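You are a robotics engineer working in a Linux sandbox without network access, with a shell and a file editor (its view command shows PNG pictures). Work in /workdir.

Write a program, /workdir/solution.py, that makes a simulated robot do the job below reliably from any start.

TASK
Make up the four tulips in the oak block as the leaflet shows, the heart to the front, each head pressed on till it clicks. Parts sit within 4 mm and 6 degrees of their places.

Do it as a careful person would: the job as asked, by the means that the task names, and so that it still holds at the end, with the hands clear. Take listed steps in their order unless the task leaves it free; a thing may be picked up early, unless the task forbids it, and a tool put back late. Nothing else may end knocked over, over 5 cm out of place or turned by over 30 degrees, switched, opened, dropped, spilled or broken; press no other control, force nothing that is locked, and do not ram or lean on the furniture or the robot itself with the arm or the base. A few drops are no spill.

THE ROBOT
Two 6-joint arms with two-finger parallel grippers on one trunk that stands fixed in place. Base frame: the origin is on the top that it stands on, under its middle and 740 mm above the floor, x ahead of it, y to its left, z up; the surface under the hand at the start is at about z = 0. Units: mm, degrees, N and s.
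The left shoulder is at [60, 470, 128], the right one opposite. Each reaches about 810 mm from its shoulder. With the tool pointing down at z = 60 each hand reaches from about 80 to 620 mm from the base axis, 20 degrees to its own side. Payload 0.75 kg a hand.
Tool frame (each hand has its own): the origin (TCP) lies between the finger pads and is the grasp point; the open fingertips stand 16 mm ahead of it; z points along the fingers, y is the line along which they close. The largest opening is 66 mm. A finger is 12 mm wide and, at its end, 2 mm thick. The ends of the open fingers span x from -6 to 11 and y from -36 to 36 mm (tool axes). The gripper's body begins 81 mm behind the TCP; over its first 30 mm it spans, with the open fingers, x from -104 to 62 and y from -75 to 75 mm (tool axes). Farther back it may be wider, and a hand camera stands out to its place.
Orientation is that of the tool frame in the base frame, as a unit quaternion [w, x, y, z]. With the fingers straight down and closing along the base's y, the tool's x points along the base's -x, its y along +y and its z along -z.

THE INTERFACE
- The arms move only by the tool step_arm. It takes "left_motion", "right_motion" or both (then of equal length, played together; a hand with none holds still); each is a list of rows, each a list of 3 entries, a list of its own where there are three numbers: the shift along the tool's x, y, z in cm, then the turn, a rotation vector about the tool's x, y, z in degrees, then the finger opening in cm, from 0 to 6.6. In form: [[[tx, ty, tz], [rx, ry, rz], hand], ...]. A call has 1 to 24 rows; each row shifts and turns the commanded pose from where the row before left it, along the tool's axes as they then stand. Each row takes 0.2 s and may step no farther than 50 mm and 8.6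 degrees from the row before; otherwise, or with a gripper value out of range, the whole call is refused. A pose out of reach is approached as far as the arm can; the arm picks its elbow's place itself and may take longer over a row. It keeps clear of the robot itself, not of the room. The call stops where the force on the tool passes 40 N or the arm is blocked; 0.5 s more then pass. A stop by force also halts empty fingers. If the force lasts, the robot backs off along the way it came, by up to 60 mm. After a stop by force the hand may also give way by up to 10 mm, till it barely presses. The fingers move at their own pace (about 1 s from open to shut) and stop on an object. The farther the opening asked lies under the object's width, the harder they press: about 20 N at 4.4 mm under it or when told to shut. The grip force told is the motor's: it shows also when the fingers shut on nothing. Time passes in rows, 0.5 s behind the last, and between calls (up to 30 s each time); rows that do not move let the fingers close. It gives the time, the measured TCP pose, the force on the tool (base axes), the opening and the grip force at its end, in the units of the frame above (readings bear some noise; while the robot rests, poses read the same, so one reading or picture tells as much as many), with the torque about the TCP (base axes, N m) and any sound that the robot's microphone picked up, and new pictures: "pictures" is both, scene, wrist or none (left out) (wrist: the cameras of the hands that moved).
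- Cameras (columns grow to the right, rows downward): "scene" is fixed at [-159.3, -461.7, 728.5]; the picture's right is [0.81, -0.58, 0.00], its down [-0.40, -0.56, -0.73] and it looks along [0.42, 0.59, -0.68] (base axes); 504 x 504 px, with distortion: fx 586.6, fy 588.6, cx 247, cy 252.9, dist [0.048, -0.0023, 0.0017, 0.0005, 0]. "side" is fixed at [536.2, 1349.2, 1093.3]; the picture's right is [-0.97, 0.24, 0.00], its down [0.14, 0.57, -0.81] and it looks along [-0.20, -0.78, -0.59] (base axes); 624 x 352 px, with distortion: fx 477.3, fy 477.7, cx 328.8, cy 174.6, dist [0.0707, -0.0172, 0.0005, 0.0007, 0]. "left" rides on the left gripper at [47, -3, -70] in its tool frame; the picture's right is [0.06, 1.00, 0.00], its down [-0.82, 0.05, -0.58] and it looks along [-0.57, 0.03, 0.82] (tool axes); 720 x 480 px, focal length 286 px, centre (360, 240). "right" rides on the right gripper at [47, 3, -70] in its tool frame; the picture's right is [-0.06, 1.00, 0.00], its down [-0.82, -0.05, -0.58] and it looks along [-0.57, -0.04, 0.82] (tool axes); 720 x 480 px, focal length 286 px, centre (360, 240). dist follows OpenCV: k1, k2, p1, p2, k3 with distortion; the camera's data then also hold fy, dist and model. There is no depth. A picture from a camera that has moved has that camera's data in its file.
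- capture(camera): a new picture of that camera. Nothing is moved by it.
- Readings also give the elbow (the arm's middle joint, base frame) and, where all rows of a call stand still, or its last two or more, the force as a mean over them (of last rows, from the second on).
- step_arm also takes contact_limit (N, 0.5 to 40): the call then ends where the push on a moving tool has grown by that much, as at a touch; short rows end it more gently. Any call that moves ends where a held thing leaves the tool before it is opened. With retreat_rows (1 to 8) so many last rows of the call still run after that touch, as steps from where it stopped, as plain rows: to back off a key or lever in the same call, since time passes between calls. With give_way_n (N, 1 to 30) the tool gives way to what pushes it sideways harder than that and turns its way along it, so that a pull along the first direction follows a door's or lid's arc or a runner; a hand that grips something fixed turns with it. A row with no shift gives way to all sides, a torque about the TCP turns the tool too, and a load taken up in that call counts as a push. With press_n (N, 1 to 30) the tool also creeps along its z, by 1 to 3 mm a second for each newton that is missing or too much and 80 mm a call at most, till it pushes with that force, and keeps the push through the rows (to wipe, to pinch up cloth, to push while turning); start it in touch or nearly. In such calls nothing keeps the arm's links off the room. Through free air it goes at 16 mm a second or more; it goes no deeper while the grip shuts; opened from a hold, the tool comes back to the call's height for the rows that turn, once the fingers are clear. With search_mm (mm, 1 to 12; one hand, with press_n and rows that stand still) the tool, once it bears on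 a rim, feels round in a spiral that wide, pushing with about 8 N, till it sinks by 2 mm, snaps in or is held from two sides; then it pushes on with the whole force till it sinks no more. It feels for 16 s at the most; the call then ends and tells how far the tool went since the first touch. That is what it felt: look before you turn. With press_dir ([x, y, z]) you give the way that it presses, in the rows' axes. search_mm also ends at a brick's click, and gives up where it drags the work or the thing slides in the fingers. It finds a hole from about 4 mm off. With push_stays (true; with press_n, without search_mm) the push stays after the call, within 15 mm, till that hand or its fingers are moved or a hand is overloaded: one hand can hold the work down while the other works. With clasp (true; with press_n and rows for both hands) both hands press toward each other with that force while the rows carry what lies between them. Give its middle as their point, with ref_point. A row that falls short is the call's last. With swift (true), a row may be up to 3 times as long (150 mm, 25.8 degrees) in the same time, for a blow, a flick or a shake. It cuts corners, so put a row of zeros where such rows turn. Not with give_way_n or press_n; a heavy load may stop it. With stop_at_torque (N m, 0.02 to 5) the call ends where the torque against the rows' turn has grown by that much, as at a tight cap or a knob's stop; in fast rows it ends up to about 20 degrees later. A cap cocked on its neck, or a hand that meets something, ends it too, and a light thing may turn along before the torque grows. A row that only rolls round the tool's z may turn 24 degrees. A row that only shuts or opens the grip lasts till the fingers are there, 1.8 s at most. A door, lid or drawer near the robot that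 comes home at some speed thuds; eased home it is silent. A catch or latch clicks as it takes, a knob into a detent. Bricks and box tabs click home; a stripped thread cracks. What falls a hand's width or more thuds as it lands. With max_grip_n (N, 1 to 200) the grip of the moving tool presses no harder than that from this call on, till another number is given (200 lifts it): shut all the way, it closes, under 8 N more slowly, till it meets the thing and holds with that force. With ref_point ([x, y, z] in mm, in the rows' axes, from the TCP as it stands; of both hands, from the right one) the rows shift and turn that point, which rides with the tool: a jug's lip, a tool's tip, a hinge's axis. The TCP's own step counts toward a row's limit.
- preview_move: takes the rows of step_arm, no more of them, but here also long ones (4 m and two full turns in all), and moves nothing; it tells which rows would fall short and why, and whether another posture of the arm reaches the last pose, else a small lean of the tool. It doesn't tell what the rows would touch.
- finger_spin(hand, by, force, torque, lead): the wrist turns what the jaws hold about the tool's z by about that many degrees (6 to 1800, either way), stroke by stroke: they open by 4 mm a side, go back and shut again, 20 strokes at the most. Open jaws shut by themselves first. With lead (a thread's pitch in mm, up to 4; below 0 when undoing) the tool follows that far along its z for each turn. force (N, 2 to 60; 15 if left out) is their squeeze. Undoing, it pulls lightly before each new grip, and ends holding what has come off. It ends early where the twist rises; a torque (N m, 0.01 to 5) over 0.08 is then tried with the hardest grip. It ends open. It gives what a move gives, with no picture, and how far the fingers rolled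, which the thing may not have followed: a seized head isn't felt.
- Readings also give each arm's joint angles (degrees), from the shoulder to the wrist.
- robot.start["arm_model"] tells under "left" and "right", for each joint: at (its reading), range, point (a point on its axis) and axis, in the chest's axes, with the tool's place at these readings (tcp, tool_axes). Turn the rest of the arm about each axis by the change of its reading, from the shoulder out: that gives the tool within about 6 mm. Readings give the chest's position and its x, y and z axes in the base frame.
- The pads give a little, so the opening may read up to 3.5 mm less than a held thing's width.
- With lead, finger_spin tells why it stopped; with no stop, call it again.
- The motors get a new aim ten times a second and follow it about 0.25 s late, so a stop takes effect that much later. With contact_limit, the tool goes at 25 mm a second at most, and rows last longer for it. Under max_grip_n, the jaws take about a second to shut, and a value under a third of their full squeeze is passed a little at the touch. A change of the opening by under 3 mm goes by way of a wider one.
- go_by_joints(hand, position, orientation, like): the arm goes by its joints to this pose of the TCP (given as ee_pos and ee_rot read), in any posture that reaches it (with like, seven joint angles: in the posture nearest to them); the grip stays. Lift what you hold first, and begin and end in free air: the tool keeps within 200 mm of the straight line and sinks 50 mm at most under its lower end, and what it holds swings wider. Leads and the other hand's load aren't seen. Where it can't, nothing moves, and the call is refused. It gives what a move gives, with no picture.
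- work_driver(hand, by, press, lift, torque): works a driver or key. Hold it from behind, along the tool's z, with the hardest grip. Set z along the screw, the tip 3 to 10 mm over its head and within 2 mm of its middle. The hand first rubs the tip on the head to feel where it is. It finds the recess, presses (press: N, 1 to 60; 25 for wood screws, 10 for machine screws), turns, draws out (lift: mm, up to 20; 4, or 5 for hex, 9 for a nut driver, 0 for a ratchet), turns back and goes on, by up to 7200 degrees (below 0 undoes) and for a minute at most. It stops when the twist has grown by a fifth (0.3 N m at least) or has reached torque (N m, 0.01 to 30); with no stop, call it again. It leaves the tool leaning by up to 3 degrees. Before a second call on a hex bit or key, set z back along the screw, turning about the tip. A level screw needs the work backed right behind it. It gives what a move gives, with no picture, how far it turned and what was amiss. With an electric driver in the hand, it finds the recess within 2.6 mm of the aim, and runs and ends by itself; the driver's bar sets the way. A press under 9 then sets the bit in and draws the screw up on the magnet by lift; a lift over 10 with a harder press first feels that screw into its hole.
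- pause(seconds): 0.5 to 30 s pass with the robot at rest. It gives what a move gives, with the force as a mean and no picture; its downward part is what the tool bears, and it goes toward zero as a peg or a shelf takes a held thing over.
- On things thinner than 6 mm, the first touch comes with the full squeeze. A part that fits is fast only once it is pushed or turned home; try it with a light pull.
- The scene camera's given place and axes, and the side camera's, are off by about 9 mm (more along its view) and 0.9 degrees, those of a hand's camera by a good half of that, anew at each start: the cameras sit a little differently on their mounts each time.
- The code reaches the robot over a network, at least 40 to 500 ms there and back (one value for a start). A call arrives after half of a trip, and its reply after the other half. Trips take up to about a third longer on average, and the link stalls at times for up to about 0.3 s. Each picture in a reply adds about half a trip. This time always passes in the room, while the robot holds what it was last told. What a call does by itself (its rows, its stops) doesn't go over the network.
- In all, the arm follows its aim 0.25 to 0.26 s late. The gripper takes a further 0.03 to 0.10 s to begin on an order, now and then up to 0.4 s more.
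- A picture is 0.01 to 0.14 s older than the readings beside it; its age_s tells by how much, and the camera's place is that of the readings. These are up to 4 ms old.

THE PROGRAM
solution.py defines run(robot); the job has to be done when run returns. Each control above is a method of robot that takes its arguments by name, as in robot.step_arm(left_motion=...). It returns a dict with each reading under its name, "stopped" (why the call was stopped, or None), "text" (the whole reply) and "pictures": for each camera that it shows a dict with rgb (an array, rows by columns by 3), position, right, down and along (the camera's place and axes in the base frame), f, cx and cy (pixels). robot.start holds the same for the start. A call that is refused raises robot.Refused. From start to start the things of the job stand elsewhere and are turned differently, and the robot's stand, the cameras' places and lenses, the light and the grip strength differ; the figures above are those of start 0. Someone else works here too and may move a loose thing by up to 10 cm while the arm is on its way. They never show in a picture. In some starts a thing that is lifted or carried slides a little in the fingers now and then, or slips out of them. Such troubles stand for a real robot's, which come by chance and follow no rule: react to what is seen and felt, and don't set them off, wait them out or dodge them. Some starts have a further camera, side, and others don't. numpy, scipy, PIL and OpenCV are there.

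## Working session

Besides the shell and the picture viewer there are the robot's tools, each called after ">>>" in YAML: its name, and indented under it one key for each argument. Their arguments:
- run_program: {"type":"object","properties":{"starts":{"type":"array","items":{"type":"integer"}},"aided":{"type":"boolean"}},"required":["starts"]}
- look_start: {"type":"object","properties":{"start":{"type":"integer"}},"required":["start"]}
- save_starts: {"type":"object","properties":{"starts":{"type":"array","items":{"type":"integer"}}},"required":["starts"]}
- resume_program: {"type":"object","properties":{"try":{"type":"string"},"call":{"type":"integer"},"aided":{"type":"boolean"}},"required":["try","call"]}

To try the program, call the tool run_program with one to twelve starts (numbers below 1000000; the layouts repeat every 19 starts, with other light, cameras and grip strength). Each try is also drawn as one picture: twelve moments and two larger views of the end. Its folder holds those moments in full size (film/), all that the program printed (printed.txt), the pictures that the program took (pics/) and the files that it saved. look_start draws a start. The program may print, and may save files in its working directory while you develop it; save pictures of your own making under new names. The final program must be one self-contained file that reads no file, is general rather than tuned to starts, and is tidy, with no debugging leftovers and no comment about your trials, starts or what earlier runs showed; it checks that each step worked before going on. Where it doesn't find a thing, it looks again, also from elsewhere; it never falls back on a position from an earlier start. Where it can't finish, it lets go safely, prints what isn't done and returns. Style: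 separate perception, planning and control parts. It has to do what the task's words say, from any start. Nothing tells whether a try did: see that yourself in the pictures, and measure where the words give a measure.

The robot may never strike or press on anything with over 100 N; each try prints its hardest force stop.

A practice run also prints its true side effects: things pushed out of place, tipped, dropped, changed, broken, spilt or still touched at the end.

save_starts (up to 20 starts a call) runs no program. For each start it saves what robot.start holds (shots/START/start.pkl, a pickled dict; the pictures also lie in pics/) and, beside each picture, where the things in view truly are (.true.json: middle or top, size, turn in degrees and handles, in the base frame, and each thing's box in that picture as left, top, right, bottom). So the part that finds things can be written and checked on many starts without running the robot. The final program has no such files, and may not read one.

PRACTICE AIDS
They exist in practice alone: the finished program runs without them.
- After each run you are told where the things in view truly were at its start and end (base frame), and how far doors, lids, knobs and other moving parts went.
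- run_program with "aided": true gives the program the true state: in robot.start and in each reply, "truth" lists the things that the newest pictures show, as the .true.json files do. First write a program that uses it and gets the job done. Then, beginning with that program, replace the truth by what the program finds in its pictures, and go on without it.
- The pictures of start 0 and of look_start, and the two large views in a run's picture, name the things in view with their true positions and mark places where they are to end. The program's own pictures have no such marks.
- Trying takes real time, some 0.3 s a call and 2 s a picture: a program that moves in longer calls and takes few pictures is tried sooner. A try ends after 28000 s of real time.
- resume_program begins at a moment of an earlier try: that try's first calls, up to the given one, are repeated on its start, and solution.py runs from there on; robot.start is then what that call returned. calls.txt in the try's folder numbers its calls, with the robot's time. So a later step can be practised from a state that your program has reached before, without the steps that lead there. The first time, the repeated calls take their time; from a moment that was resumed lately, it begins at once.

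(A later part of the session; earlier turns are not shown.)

```bash
cd /workdir; cat w/s2_parts.py
```

```text
# =============================================================================================
# Perception: the loose parts
# =============================================================================================

def outline(view, pose, solids, spacing=3.0):
    """Points on the outline that convex solids have together in a picture, and its outward normals."""
    points, pixels, normals, owners, hulls = [], [], [], [], []
    for k, solid in enumerate(solids):
        corners = view.project(place(pose, solid))
        order = cv2.convexHull(corners.astype(np.float32), returnPoints=False).ravel()
        order = np.r_[order, order[0]]
        sides = np.diff(corners[order], axis=0)
        outward = unit(sides[:, ::-1] * (1, -1))
        walked = np.r_[0.0, np.cumsum(length(sides))]
        stops = np.linspace(0.0, walked[-1], int(min(walked[-1] / spacing, 150)) + 4)[:-1] + 0.01
        side = np.minimum(np.searchsorted(walked, stops) - 1, len(sides) - 1)
        share = ((stops - walked[side]) / (length(sides[side]) + 1e-9))[:, None]
        points.append(solid[order[side]] * (1 - share) + solid[order[side + 1]] * share)
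        pixels.append(corners[order[side]] + sides[side] * share)
        normals.append(outward[side])
        owners.append(np.full(len(stops), k))
        hulls.append((outward, (outward * corners[order[:-1]]).sum(1)))
    points, pixels, normals, owners = map(np.concatenate, (points, pixels, normals, owners))
    free = view.pick(view.open, pixels) & ((place(pose, points) - view.eye) @ view.camera[:3, 2] > 20)
    for k, (outward, limits) in enumerate(hulls):
        free &= (owners == k) | (((pixels + 0.8 * normals) @ outward.T - limits).max(1) > 0)
    return points[free], normals[free]


def green_edge(inside, outside):
    """Weighs the steps from a green part to something else."""
    return np.clip(greenness(inside) / 0.04, 0, 1) * np.clip((0.08 - greenness(outside)) / 0.06, 0, 1)


def is_green(colour):
    return greenness(colour) > 0.03


def paleness(colour):
    """0 on wood and coloured things, rising to 1 on white ones."""
    brightest = colour.max(-1)
    return np.clip((colour.min(-1) / (brightest + 1.0) - 0.62) / 0.25, 0, 1) * np.clip((brightest - 70.0) / 40.0, 0, 1)


def petal_tints(colour):
    """How much pixel values have the tint of each head, from 0 to 1."""
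    red, green, blue = np.moveaxis(colour + 6.0, -1, 0)
    reddish = (green < 0.48 * red) & (blue < 0.52 * red) & (blue > 0.72 * green)
    pinkish = (blue - green > 0.02 * red) & (green < 0.91 * red) & (red > 60) & ~reddish
    yellowish = (blue < 0.45 * green + np.maximum(green - 215.0, 0.0) * 1.5) & (green > 0.66 * red) & (green < 1.03 * red)
    whitish = np.clip(2.0 * blue / np.maximum(red, green) - 1.0, 0, 1) * np.clip((red - 60.0) / 40.0, 0, 1) * ~pinkish
    return {"red": 1.0 * reddish, "pink": 1.0 * pinkish, "yellow": 1.0 * yellowish, "white": whitish}


def petal_likeness(name, colour):
    """How much pixel values look like petals of this colour, from 0 to 1. Glints and shadows count a little."""
    tints = petal_tints(colour)
    if name == "white":
        return tints[name]
    kin = 0.0 if name == "yellow" else 0.4 * (tints["red"] + tints["pink"])
    return np.maximum(np.maximum(tints[name], kin), 0.5 * paleness(colour) * (colour[..., 0] > 225))


def green_mask(view):
    """The pixels of green parts, without their glints and bores."""
    mask = cv2.morphologyEx(is_green(view.colour).astype(np.uint8), cv2.MORPH_CLOSE, np.ones((2, 2), np.uint8))
    _, labels, stats, _ = cv2.connectedComponentsWithStats(1 - mask, connectivity=4)
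    return (mask > 0) | (stats[:, cv2.CC_STAT_AREA] < 150)[labels]


class Evidence:
    """Maps, made from several pictures, by which costs(poses, probes) judges many poses of a part at once."""

    def improve(self, pose, probes, spread, pivot=None):
        """A random search round a pose; returns the best pose and its cost."""
        random = np.random.default_rng(0)
        pivot = shifted(pose, pose[:3, :3] @ probes[0, :3]) if pivot is None else pivot
        spread = np.array(spread, float)
        changes = np.zeros((1, 6))
        for shrink in (1.0, 0.6, 0.35, 0.2, 0.1):
            changes = np.vstack([changes, changes[random.integers(len(changes), size=700)]
                                 + random.normal(size=(700, 6)) * spread * shrink])
            poses = pivot @ screws(changes) @ inverse(pivot) @ pose
            costs = self.costs(poses, probes) + 0.01 * ((changes / spread) ** 2).sum(1)
            order = np.argsort(costs)
            changes = changes[order[:10]]
        return poses[order[0]], costs[order[0]]


class Petals(Evidence):
    """Maps of how much several pictures look like one head's petals."""

    AROUND = np.array([heading(angle)[:2] for angle in range(0, 360, 20)])

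    def __init__(self, views, colour):
        self.views = views
        self.maps = [np.where(view.open, petal_likeness(colour, view.colour), np.nan) for view in views]
        self.greens = [np.where(view.open, is_green(view.colour), 0.5) for view in views]
        self.tints = []
        for view in views:
            tints = petal_tints(view.colour)
            foreign = sum(tint for name, tint in tints.items() if name not in (colour, "white")) * (view.colour[..., 0] > 135)
            self.tints.append(np.where(view.open, np.minimum(2.0 * tints[colour], 1.0) - foreign, 0.4))

    def costs(self, poses, _probes=None):
        """From 0 where petals fill a head's outline and end at it, to 3 where nothing is to be seen of it."""
        axes, feet, scores = poses[:, None, :3, 2], poses[:, None, :3, 3], []
        for view, image, green, tint in zip(self.views, self.maps, self.greens, self.tints):
            sight = unit(feet + HEAD_MIDDLE * axes - view.eye)
            right = unit(np.cross(view.camera[:3, 1], sight))
            outward = self.AROUND[:, :1] * right + self.AROUND[:, 1:] * np.cross(sight, right)
            lengthwise = (outward * axes).sum(-1, keepdims=True)
            radial = outward - lengthwise * axes
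            section = BULB[(lengthwise * BULB[:, 0] + length(radial)[..., None] * BULB[:, 1]).argmax(-1)]
            rim = feet + section[..., :1] * axes + section[..., 1:] * unit(radial)
            inner, near_in, near_out, outer = (view.pick(image, view.project(rim + outward * band)) for band in (-4.5, -1.5, 1.5, 4.5))
            steps = np.clip(np.stack([inner - outer, near_in - near_out]) / 0.2, -1, 1)
            # The socket shows unless the petals are turned toward the camera.
            bare = np.clip(((sight * axes).sum(-1)[:, 0] + 0.6) / 0.3, 0, 1)
            socket = view.pick(green, view.project(feet + 2.5 * axes + 3.0 * outward[:, ::3])).mean(1)
            stain = np.clip(0.5 - view.pick(tint, view.project(rim - 8.0 * outward)).mean(1), 0, 1)
            scores.append(0.8 * np.nan_to_num(steps, nan=0.35).mean((0, 2)) + 0.2 * (bare * socket + (1 - bare) * 0.6) - stain)
        return 3.0 * (1.0 - np.mean(scores, 0))

    def seeds(self, region, count):
        """The places in a region that look most like the middle of a head."""
        grid = box_corners(np.arange(0.0, 700.0, 5.0), np.arange(-600.0, 600.0, 5.0), [0.0])
        grid = np.vstack([grid[region(grid)] + Z * height for height in (16.0, 27.0, 39.0, 60.0)])
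        scores = np.zeros(len(grid))
        for view, image, tint in zip(self.views, self.maps, self.tints):
            pixels, scales = view.project(grid)[:, None], view.focal / length(grid - view.eye)[:, None, None]
            inner, outer = (view.pick(image, pixels + scales * self.AROUND[::2] * radius) for radius in (11.0, 31.0))
            stain = np.clip(0.5 - view.pick(tint, pixels + scales * self.AROUND[::2] * 9.0).mean(1), 0, 1)
            scores += (np.nan_to_num(np.clip((inner - outer) / 0.3, -1, 1), nan=0.2).mean(1) - stain) / len(self.views)
        return grid[spread_out(grid, -scores, 20.0, count, -0.2)]


class Silhouettes(Evidence):
    """Several pictures' green masks, as maps of the distance to their outlines."""

    def __init__(self, views):
        self.views, self.maps = views, []
        for view in views:
            mask = green_mask(view)
            outside, inside = (cv2.distanceTransform(some.astype(np.uint8), cv2.DIST_L2, 5)
                               for some in (~mask, mask | ~view.open))
            self.maps.append(np.where(view.open, np.where(mask, 0.5 - inside, outside - 0.5), np.nan))

    def excess(self, centres, radii):
        """For each picture, how far balls stand out of the mask; nan where they are hidden."""
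        for view, distances in zip(self.views, self.maps):
            depths = (centres - view.eye) @ view.camera[:3, 2]
            yield view.pick(distances, view.project(centres)) * np.where(depths > 20, depths, np.nan) / view.focal + radii

    def costs(self, poses, probes):
        """How badly a part at each of these poses would fill the masks; about 0.4 if it is there."""
        centres = np.einsum("nij,kj->nki", poses[:, :3, :3], probes[:, :3]) + poses[:, None, :3, 3]
        costs = [np.where(np.isnan(excess), 1.3, np.clip(excess, 0, 4) + 0.4 * np.clip(-excess, 0, 5))
                 for excess in self.excess(centres, probes[:, 3])]
        return np.mean(costs, (0, 2))

    def seeds(self, radius, heights, region, count):
        """Places in a region where a ball of this radius fits into the masks."""
        points = []
        for view, distances in zip(self.views, self.maps):
            inside = np.nan_to_num(-distances).astype(np.float32)
            ridge = (inside >= cv2.dilate(inside, np.ones((5, 5), np.uint8)) - 0.3) & (inside > 0.4 * radius)
            pixels = np.argwhere(ridge)[:, ::-1]
            pixels = pixels[region(view.on_level(pixels, 15.0))]
            pixels = pixels[::max(1, len(pixels) // 600)]
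            points += [view.on_level(pixels, height) for height in heights]
        points = np.vstack(points)
        poses = np.tile(np.eye(4), (len(points), 1, 1))
        poses[:, :3, 3] = points
        costs = self.costs(poses, balls((0, 0, 0), radius))
        return points[spread_out(points, costs, 0.6 * radius, count, 2.5)]


def screws(sixes):
    poses = np.tile(np.eye(4), (len(sixes), 1, 1))
    poses[:, :3, :3] = Rotation.from_rotvec(sixes[:, :3], degrees=True).as_matrix()
    poses[:, :3, 3] = sixes[:, 3:]
    return poses


def spread_out(points, costs, spacing, count, limit):
    """The numbers of the cheapest points that lie apart from each other."""
    order, chosen = np.argsort(costs), []
    order = order[costs[order] < limit]
    while len(order) and len(chosen) < count:
        chosen.append(order[0])
        order = order[length(points[order] - points[order[0]]) > spacing]
    return np.array(chosen, int)


def attitudes(tilts, spacing, spins):
    """Axes that lean by each of these tilts to all sides, with each of these spins."""
    return np.array([turn(np.cross(Z, heading(side)) * tilt) @ turn(Z * spin) for tilt in tilts for spin in spins
                     for side in np.linspace(0, 360, int(360 * math.sin(math.radians(tilt)) / spacing) + 2)[1:]])


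def fit_part(views, part, pose, spread, reaches=(5, 3, 2), pivot=None):
    """Fits a part's outline to the edges in the pictures."""

    def petal_edge(inside, outside):
        return np.maximum(green_edge(inside, outside), np.clip(4 * (petal_likeness(part.colour, inside) - petal_likeness(part.colour, outside)), 0, 1))

    def observe(pose, reach):
        marks, sought = [], 0
        for view in views:
            points, normals = outline(view, pose, part.solids)
            sought += len(points)
            if len(points) and part.colour == "green":
                marks.append(find_edges(view, pose, points, normals, reach, green_edge))
            elif len(points):
                # Petals are uneven, so their marks count for less than the socket's.
                some = find_edges(view, pose, points, normals, reach + 1.5 * view.scale(pose[:3, 3]), petal_edge)
                weights = np.where(length(some.points[:, :2]) < SOCKET_RADIUS + 0.1, 1.0, 0.4 / view.scale(pose[:3, 3]))
                marks.append(some._replace(normals=some.normals * weights[:, None]))
        return marks, sought

    return fit_pose(pose, observe, spread, reaches, pivot)


def around(spot, radius):
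    """A test for points that lie within this distance of a spot on the table."""
    return lambda points: length(points[:, :2] - np.asarray(spot)[:2]) < radius


def find_leaves(views, region, count):
    """Looks for leaves that stand or lie in a region; returns the good fits, the best first."""
    leaf, silhouettes = Leaf(0), Silhouettes(views)
    collar = frame(origin=Z * COLLAR_HEIGHT / 2)
    seeds = silhouettes.seeds(COLLAR_RADIUS, np.arange(5.0, 60.0, 2.0), region, 25 * count)
    standing, lying = attitudes([0], 9, range(0, 360, 10)), attitudes(range(60, 111, 10), 9, range(0, 360, 24))
    signature = leaf.probes[[0, -1, -5, -6], :3]
    guesses = []
    for seed, axes in itertools.product(seeds, (standing, lying)):
        poses = np.tile(frame(origin=seed), (len(axes), 1, 1))
        poses[:, :3, :3] = axes
        poses = poses @ inverse(collar)
        for probes, keep in ((leaf.probes[-6:-4], 250), (leaf.probes, 8)):
            costs = silhouettes.costs(poses, probes)
            order = np.argsort(costs)[:keep]
            poses, costs = poses[order], costs[order]
        guesses += zip(poses, costs)

    def distinct(guesses, spacing, most):
        keys = np.array([place(pose, signature).ravel() for pose, _ in guesses])
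        return [guesses[k][0] for k in spread_out(keys, np.array([cost for _, cost in guesses]), spacing, most, 2.6)]

    def is_new(pose):
        spine = np.vstack([Z * 9, BLADE_SECTIONS[2::2, 1]])
        return all(np.sort(length(place(pose, spine)[:, None] - place(fit.pose, spine)).min(1))[1] > 7 for fit in found)

    found = []
    for _ in range(count + 2):
        tried = distinct(guesses, 14.0, 8)
        rough = [silhouettes.improve(pose, leaf.probes, [5, 5, 14, 2, 2, 2], pose @ collar) for pose in tried]
        rough = [(pose, cost) for pose, cost in rough if is_new(pose) and place(pose, leaf.bulk[:, :3])[:, 2].min() > -7]
        fits = [fit_part(views, leaf, pose, [3, 3, 6, 2, 2, 2], pivot=pose @ collar) for pose in distinct(rough, 6.0, 4)]
        for fit in sorted(fits, key=lambda fit: -fit.support):
            if fit.support > 0.55 and sum(len(marks.points) > 12 for marks in fit.marks) >= 2 and is_new(fit.pose):
                found.append(fit)
        guesses = [(pose, cost) for pose, cost in guesses if is_new(pose) and not any(pose is other for other in tried)]
        if len(found) >= count:
            break
    return sorted(found, key=lambda fit: -fit.support)[:count]


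def find_head(views, head, region):
    """Looks for a head that stands, lies or leans in a region; returns its fit or None."""
< truncated lines 275-303 >
... first."""
    inside = np.nan_to_num(-distances).astype(np.float32)
    ridge = ((inside >= cv2.dilate(inside, np.ones((3, 3), np.uint8)) - 0.6) & (inside > 0) & (inside < 7)).astype(np.uint8)
    for _ in range(10):
        lines = cv2.HoughLines(ridge, 1.5, math.radians(0.5), 35)
        if lines is None:
            return
        offset, angle = lines.reshape(-1, 2)[0]
        normal, pixels = np.array([math.cos(angle), math.sin(angle)]), np.argwhere(ridge)[:, ::-1]
        pixels = pixels[np.abs(pixels @ normal - offset) < 2.5]
        pixels = pixels[np.argsort(pixels @ (normal[1], -normal[0]))]
        run = max(np.split(pixels, np.flatnonzero(length(np.diff(pixels, axis=0)) > 22) + 1), key=len)
        ridge[run[:, 1], run[:, 0]] = 0
        if length(run[-1] - run[0]) > 35:
            direction = np.linalg.svd(run - run.mean(0), full_matrices=False)[2][0]
            yield run.mean(0) + np.outer((run[[0, -1]] - run.mean(0)) @ direction, direction)


def lift_line(silhouettes, view, ends):
    """A frame in the middle of the line in space that fits all pictures best, with z along it, and its length."""
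    heights = np.r_[3.0:51.0:2.0, 52.0:120.0:4.0]
    firsts, lasts = (np.array([view.on_level(pixel, height) for height in heights]) for pixel in ends)
    firsts, lasts = np.repeat(firsts, len(heights), 0), np.tile(lasts, (len(heights), 1))
    # These poses stretch the z axis to reach from one end to the other.
    poses = np.tile(np.eye(4), (len(firsts), 1, 1))
    poses[:, :3, 2], poses[:, :3, 3] = lasts - firsts, firsts
    rarity = np.minimum(np.abs(lasts - firsts)[:, 2] / 40, 0.15) + 0.1 * ~np.isin(firsts[:, 2].round(), (3, REST_STEMS))
    best = (silhouettes.costs(poses, balls(np.linspace(0.05 * Z, 0.95 * Z, 14), STEM_RADIUS)) + rarity).argmin()
    return frame(turn_onto(Z, lasts[best] - firsts[best]), (firsts[best] + lasts[best]) / 2), length(lasts[best] - firsts[best])


def find_stems(views, stems):
    """The fits of those of these stems that lie in the pictures."""
    found, silhouettes = {}, Silhouettes(views)
    for view, distances in zip(views, silhouettes.maps):
        for ends in green_lines(view, distances):
            line, size = lift_line(silhouettes, view, ends)
            if not 60 < size < 260 or any(length(place(inverse(fit.pose) @ line, np.outer((-25, 25), Z))[:, :2]).max() < 5 for fit in found.values()):
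                continue
            back = frame(origin=-Z * 0.4 * size)
            guess, _ = silhouettes.improve(line @ back, Stem(0.8 * size).probes, [0.7, 0.7, 0.01, 0.7, 0.7, 0.01], line)
            line = fit_sides(views, guess, 0.0, 0.8 * size, [0.3, 0.3, 0.01, 0.4, 0.4, 0.01], (4, 2)).pose @ inverse(back)
            traces = [trace for trace in (trace_stem(other, line) for other in views) if trace]
            if not traces:
                continue
            first, last, (white_first, white_last) = (np.median(some, 0) for some in zip(*traces))
            stem = min(stems, key=lambda stem: abs(stem.shoulder - (last - first)))
            if abs(stem.shoulder - (last - first)) < 8 and abs(white_first - white_last) > 12:
                pose = line @ frame(turn(X * (0 if white_last > white_first else 180)), Z * (first + last) / 2)
                fit = fit_part(views, stem, pose @ frame(origin=-Z * stem.shoulder / 2), [0.1, 0.1, 0.01, 0.3, 0.3, 2], (3, 2))
                if fit.support > (found[stem].support if stem in found else 0.4):
                    found[stem] = fit
    return found


def rim_contrast(views, images, corners, poses, band):
    """For a polygon at each of these poses, how much higher the images are just inside its rim than outside."""
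    points, directions = rim_of(corners, 28.0)
    inward = np.cross(unit(np.cross(corners[1] - corners[0], corners[2] - corners[1])), directions)
    inner, outer = (np.einsum("nij,kj->nki", poses[:, :3, :3], points + inward * side) + poses[:, None, :3, 3]
                    for side in (band, -band))
    total, count = 0.0, 1.0
    for view, image in zip(views, images):
        image = np.where(view.open, image, np.nan)
        contrast = view.pick(image, view.project(inner)) - view.pick(image, view.project(outer))
        total, count = total + np.clip(np.nan_to_num(contrast), -1, 1), count + np.isfinite(contrast)
    return (total / count).mean(1)


def find_leaflet(views):
    """The pose of the leaflet's foot, or None."""
    sheet = rectangle(LEAFLET_HEIGHT / 2, LEAFLET_HALF) + X * LEAFLET_HEIGHT / 2
    sheet = place(frame(turn(Y * (LEAFLET_LEAN - 90.0))), sheet)
    images = [paleness(view.colour) for view in views]
    guess, spans = flat_frame(490, 80, 0), (12.0, 100.0, 220.0)
    for band in (12.0, 5.0, 2.0):
        steps = np.array([band / 4.5, band, band])
        grid = box_corners(*(np.arange(-span, span + 0.1, step) for span, step in zip(spans, steps)))
        poses = guess @ screws(np.pad(grid, ((0, 0), (2, 1))))
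        scores = rim_contrast(views, images, sheet, poses, band)
        guess, spans = poses[scores.argmax()], steps * 1.6
    return guess if scores.max() > 0.04 else None


def find_board(views, feet):
    """The peg board's pose, from the feet of parts of which some stand on its pegs; or None."""
    poses, matches = [], []
    for (a, b), (c, d) in itertools.product(itertools.combinations(feet, 2), itertools.permutations(PEGS, 2)):
        yaw = wrap(bearing(b - a) - bearing(d - c))
        if abs(length((b - a)[:2]) - length(d - c)) < 4 and abs(yaw) <= 90:
            pose = flat_frame(0, 0, yaw)
            pose[:3, 3] = (a + b) / 2 - place(pose, (c + d) / 2)
            pose[2, 3] = np.clip(np.median(feet[:, 2]) - BOARD_TOP, -3, 3)
            gaps = length((place(pose, PEGS)[:, None] - feet)[..., :2]).min(0)
            poses.append(pose)
            matches.append(np.clip(1.0 - gaps / 8.0, 0, 1).sum())
    if not poses:
        return None
    images = [3.0 * np.log(view.colour[..., 0] + 20.0) for view in views]
    scores = rim_contrast(views, images, rectangle(*BOARD_HALF, BOARD_TOP), np.array(poses), 5.0)
    return poses[(scores + 0.15 * np.array(matches)).argmax()]


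# =============================================================================================
# Perception: a part in the hand, and the place that it is to go on
# =============================================================================================

def triangulate(views, pixels):
    """The point that the pictures show at these pixels. Their cameras are then made to agree on it."""
    across = [np.eye(3) - np.outer(ray, ray) for ray in (view.rays(pixel) for view, pixel in zip(views, pixels))]
    point = np.linalg.solve(sum(across), sum(some @ view.eye for some, view in zip(across, views)))
    point = point - across[0] @ (point - views[0].eye)
    for view, pixel in zip(views[1:], pixels[1:]):
        view.align(point, pixel)
    return point


def hole_pixel(view, guess):
    """The middle of the hole that shows near a point of the block's top, or None."""
    steps = np.arange(-16.0, 16.1, 0.2)
    pixels = view.project(guess + box_corners(steps, steps, [0.0]).reshape(len(steps), len(steps), 3))
    colours = view.sample(view.colour, pixels)
    hidden = cv2.dilate((is_green(colours) | ~view.pick(view.open, pixels)).astype(np.uint8), np.ones((7, 7), np.uint8)) > 0
    wood = cv2.medianBlur(colours.astype(np.uint8), 81)
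    shades = np.log((colours + 15.0) / (wood + 15.0)) * ~hidden[..., None]
    dark = np.clip(-shades[..., :2].mean(-1), 0, 0.4)
    spots = (cv2.GaussianBlur(dark, (0, 0), 11) - cv2.GaussianBlur(dark, (0, 0), 32))[22:-22, 22:-22]
    if spots.max() < 0.025:
        return None
    # Light may fall on the hole's wall, so its extent is that of all that differs from the wood.
    offsets = np.dstack(np.indices(dark.shape)) - 22 - np.unravel_index(spots.argmax(), spots.shape)
    differs = np.where(hidden, 0.4, np.clip(np.abs(shades).max(-1) / spots.max() * 1.2, 0, 1)).astype(np.float32)
    disc = np.clip(4.6 - length(np.dstack(np.meshgrid(steps, steps))), 0, 0.6).astype(np.float32)
    scores = cv2.filter2D(differs, -1, disc) * (length(offsets) < 13)
    pixel = pixels.reshape(-1, 2)[scores.argmax()]
    return pixel if view.shows(view.on_level(pixel, guess[2]) + lathe((0, 3.0))).all() else None


def holes_agree(views, holes):
    """Whether most of these holes that lie in the pictures are seen at their places."""
    sights = [(view, hole, hole_pixel(view, hole)) for view in views for hole in holes if view.shows(hole + lathe((0, 8.0))).all()]
    gaps = [99.0 if pixel is None else length(view.on_level(pixel, hole[2]) - hole) for view, hole, pixel in sights]
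    note("holes", np.array(gaps))
    return 2 * sum(gap < 5.5 for gap in gaps) > len(gaps) - (not gaps)


def find_hole(views, guess):
    """A frame at the mouth of a hole, with z up; None unless all pictures show it."""
    pixels = [hole_pixel(view, guess[:3, 3]) for view in views]
    if any(pixel is None for pixel in pixels):
        return None
    return frame(origin=triangulate(views, pixels))


def green_end(view, pose, reach):
    """The pixel where a stem ends that lies below this frame's origin, along its z; or None."""
    stations = np.arange(-reach - 4.0, reach + 4.0, 0.1)
    points = place(pose, stations[:, None] * Z)
    sideways = unit(np.cross(pose[:3, 2], pose[:3, 3] - view.eye))
    colours = sum(view.sample(view.colour, view.project(points + sideways * k)) for k in (-0.8, 0.0, 0.8)) / 3
    green = np.clip(greenness(colours) / 0.06, 0, 1)
    best = np.argmax(np.cumsum(green - 0.5)[40:-25]) + 40
    if green[best - 40:best].mean() < 0.7 or green[best:best + 25].mean() > 0.4 or not view.shows(points[best - 20:best + 20]).all():
        return None
    # Seen from above, the foot of the pin hides the middle of the stem's end.
    elevation = math.radians(90.0 - angle_between(pose[:3, 2], view.eye - points[best]))
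    return view.project(points[best] + pose[:3, 2] * PIN_RADIUS * math.tan(elevation))


def find_shoulder(views, stem):
    """A frame on the line of a standing stem's upper part, about where its pin begins; or None."""
    piece = Stem(50.0)
    pose = stem.pose @ frame(origin=Z * (stem.size - piece.size))
    pivot = pose @ frame(origin=Z * (piece.shoulder - 12.0))
    pose, _ = Silhouettes(views).improve(pose, piece.probes[:-1], [0.7, 0.7, 0.01, 3.5, 3.5, 0.01], pivot)
    fit = fit_sides(views, pose, 5.0, piece.shoulder - 4.0, [1, 1, 0.01, 2, 2, 0.01])
    return fit.pose @ frame(origin=Z * piece.shoulder) if fit.support > 0.35 else None


def find_stem_top(views, stem):
    """A frame at the tip of a standing stem's pin, with z along the stem; or None."""
    shoulder = find_shoulder(views, stem)
    pixels = [None if shoulder is None else green_end(view, shoulder, 6.0) for view in views]
    if any(pixel is None for pixel in pixels):
        return None
    return frame(shoulder[:3, :3], triangulate(views, pixels)) @ frame(origin=Z * PIN_LENGTH)


def stem_excess(view, stem):
    """How much higher a stem stands in its hole than it should; None if its end isn't seen."""
    shoulder = find_shoulder([view], stem)
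    pixel = None if shoulder is None else green_end(view, shoulder @ frame(origin=Z * 12), 19.0)
    if pixel is None:
        return None
    heights = np.arange(-12.0, 36.0, 0.2)
    return heights[length(view.project(place(shoulder, heights[:, None] * Z)) - pixel).argmin()]


def fit_sides(views, pose, low, high, spread, reaches=(6, 3, 2)):
    """Fits the two sides of a stem between two heights."""

    def observe(pose, reach):
        marks, sought = [], 0
        for view in views:
            sideways = unit(np.cross(Z, place(inverse(pose), view.eye)))
            spine = along(Z * low, Z * high, 1.5)
            points = np.vstack([spine + sideways * STEM_RADIUS, spine - sideways * STEM_RADIUS])
            outward = unit(view.project(place(pose, points)) - view.project(place(pose, points * Z)))
            normals = line_normals(view, pose, points, Z)
            normals *= np.sign((normals * outward).sum(1))[:, None]
            seen = view.shows(place(pose, points))
            sought += seen.sum()
            if seen.any():
                marks.append(find_edges(view, pose, points[seen], normals[seen], reach, green_edge))
        return marks, sought

    return fit_pose(pose, observe, spread, reaches, pose @ frame(origin=Z * (low + high) / 2))


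def find_held(views, part, guess, pads, play):
    """Fits a part that sits between the pads, which are at the origin of that frame (tool axes).

    play tells how far it may be from the guess: 1 after a grasp, less where it was seen a moment ago.
    """
    spread = np.array([1.5, 6.0, 8.0 if isinstance(part, Leaf) else 1.5, 3.0, 1.0, 3.0]) * play
    if part.colour == "green":
        guess, _ = Silhouettes(views).improve(guess, part.probes, spread, pads)
    return fit_part(views, part, guess, np.maximum(spread, 1.0), (12, 6, 3, 2), pads)


def find_again(view, part):
    """Fits a part to one close picture, which tells little about how far off it is."""
    middle = place(part.pose, part.probes[0, :3])
    pivot = frame(turn_onto(Z, middle - view.eye), middle)
    guess = part.pose
    if part.colour == "green":
        guess, _ = Silhouettes([view]).improve(guess, part.probes, [0.3, 0.3, 1, 3, 3, 0.01], pivot)
    return fit_part([view], part, guess, [0.2, 0.2, 1, 3, 3, 0.05], (8, 4, 2), pivot)


def fit_closely(views, part, pose, spread):
    """Fits a part to close pictures, whose cameras are then made to agree on its place."""
    fit = fit_part(views, part, pose, spread, (8, 5))
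    for _ in range(2):
        middle = fit.pose @ frame(origin=part.probes[:, :3].mean(0))
        for view in views:
            alone = fit_part([view], part, fit.pose, [0.01, 0.01, 0.01, 1, 1, 1], (4, 2), middle).pose
            view.align(middle[:3, 3], view.project(place(alone, part.probes[:, :3].mean(0))))
        fit = fit_part(views, part, fit.pose, spread, (4, 2, 2), middle)
    return fit


def find_threaded_leaf(views, hole, highest):
    """Fits the leaf that is on the stem in this hole, at whatever height and heading; or None."""
    leaf, silhouettes = Leaf(0), Silhouettes(views)
    grid = box_corners(np.arange(0.0, highest, 4.0), range(0, 360, 8), [0.0])
    guesses = np.array([hole @ flat_frame(0, 0, yaw, height) @ frame(turn(Y * 3)) for height, yaw, _ in grid])
    costs = silhouettes.costs(guesses, leaf.probes[6:]) + 0.3 * (grid[:, 0] > 0)
    tips = guesses[:, :3, 3] + 30 * guesses[:, :3, 0]
    fits = []
    for guess in guesses[spread_out(tips, costs, 16.0, 3, 4.0)]:
        guess, _ = silhouettes.improve(guess, leaf.probes, [1.5, 1.5, 6, 1.5, 1.5, 1])
        fits.append(fit_part(views, leaf, guess, [2, 2, 8, 2, 2, 1.5], (8, 5, 3)))
    fit = fits and fit_closely(views, leaf, max(fits, key=lambda fit: fit.support).pose, [2, 2, 8, 2, 2, 1.5])
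    return fit if fit and fit.support > 0.4 else None
```

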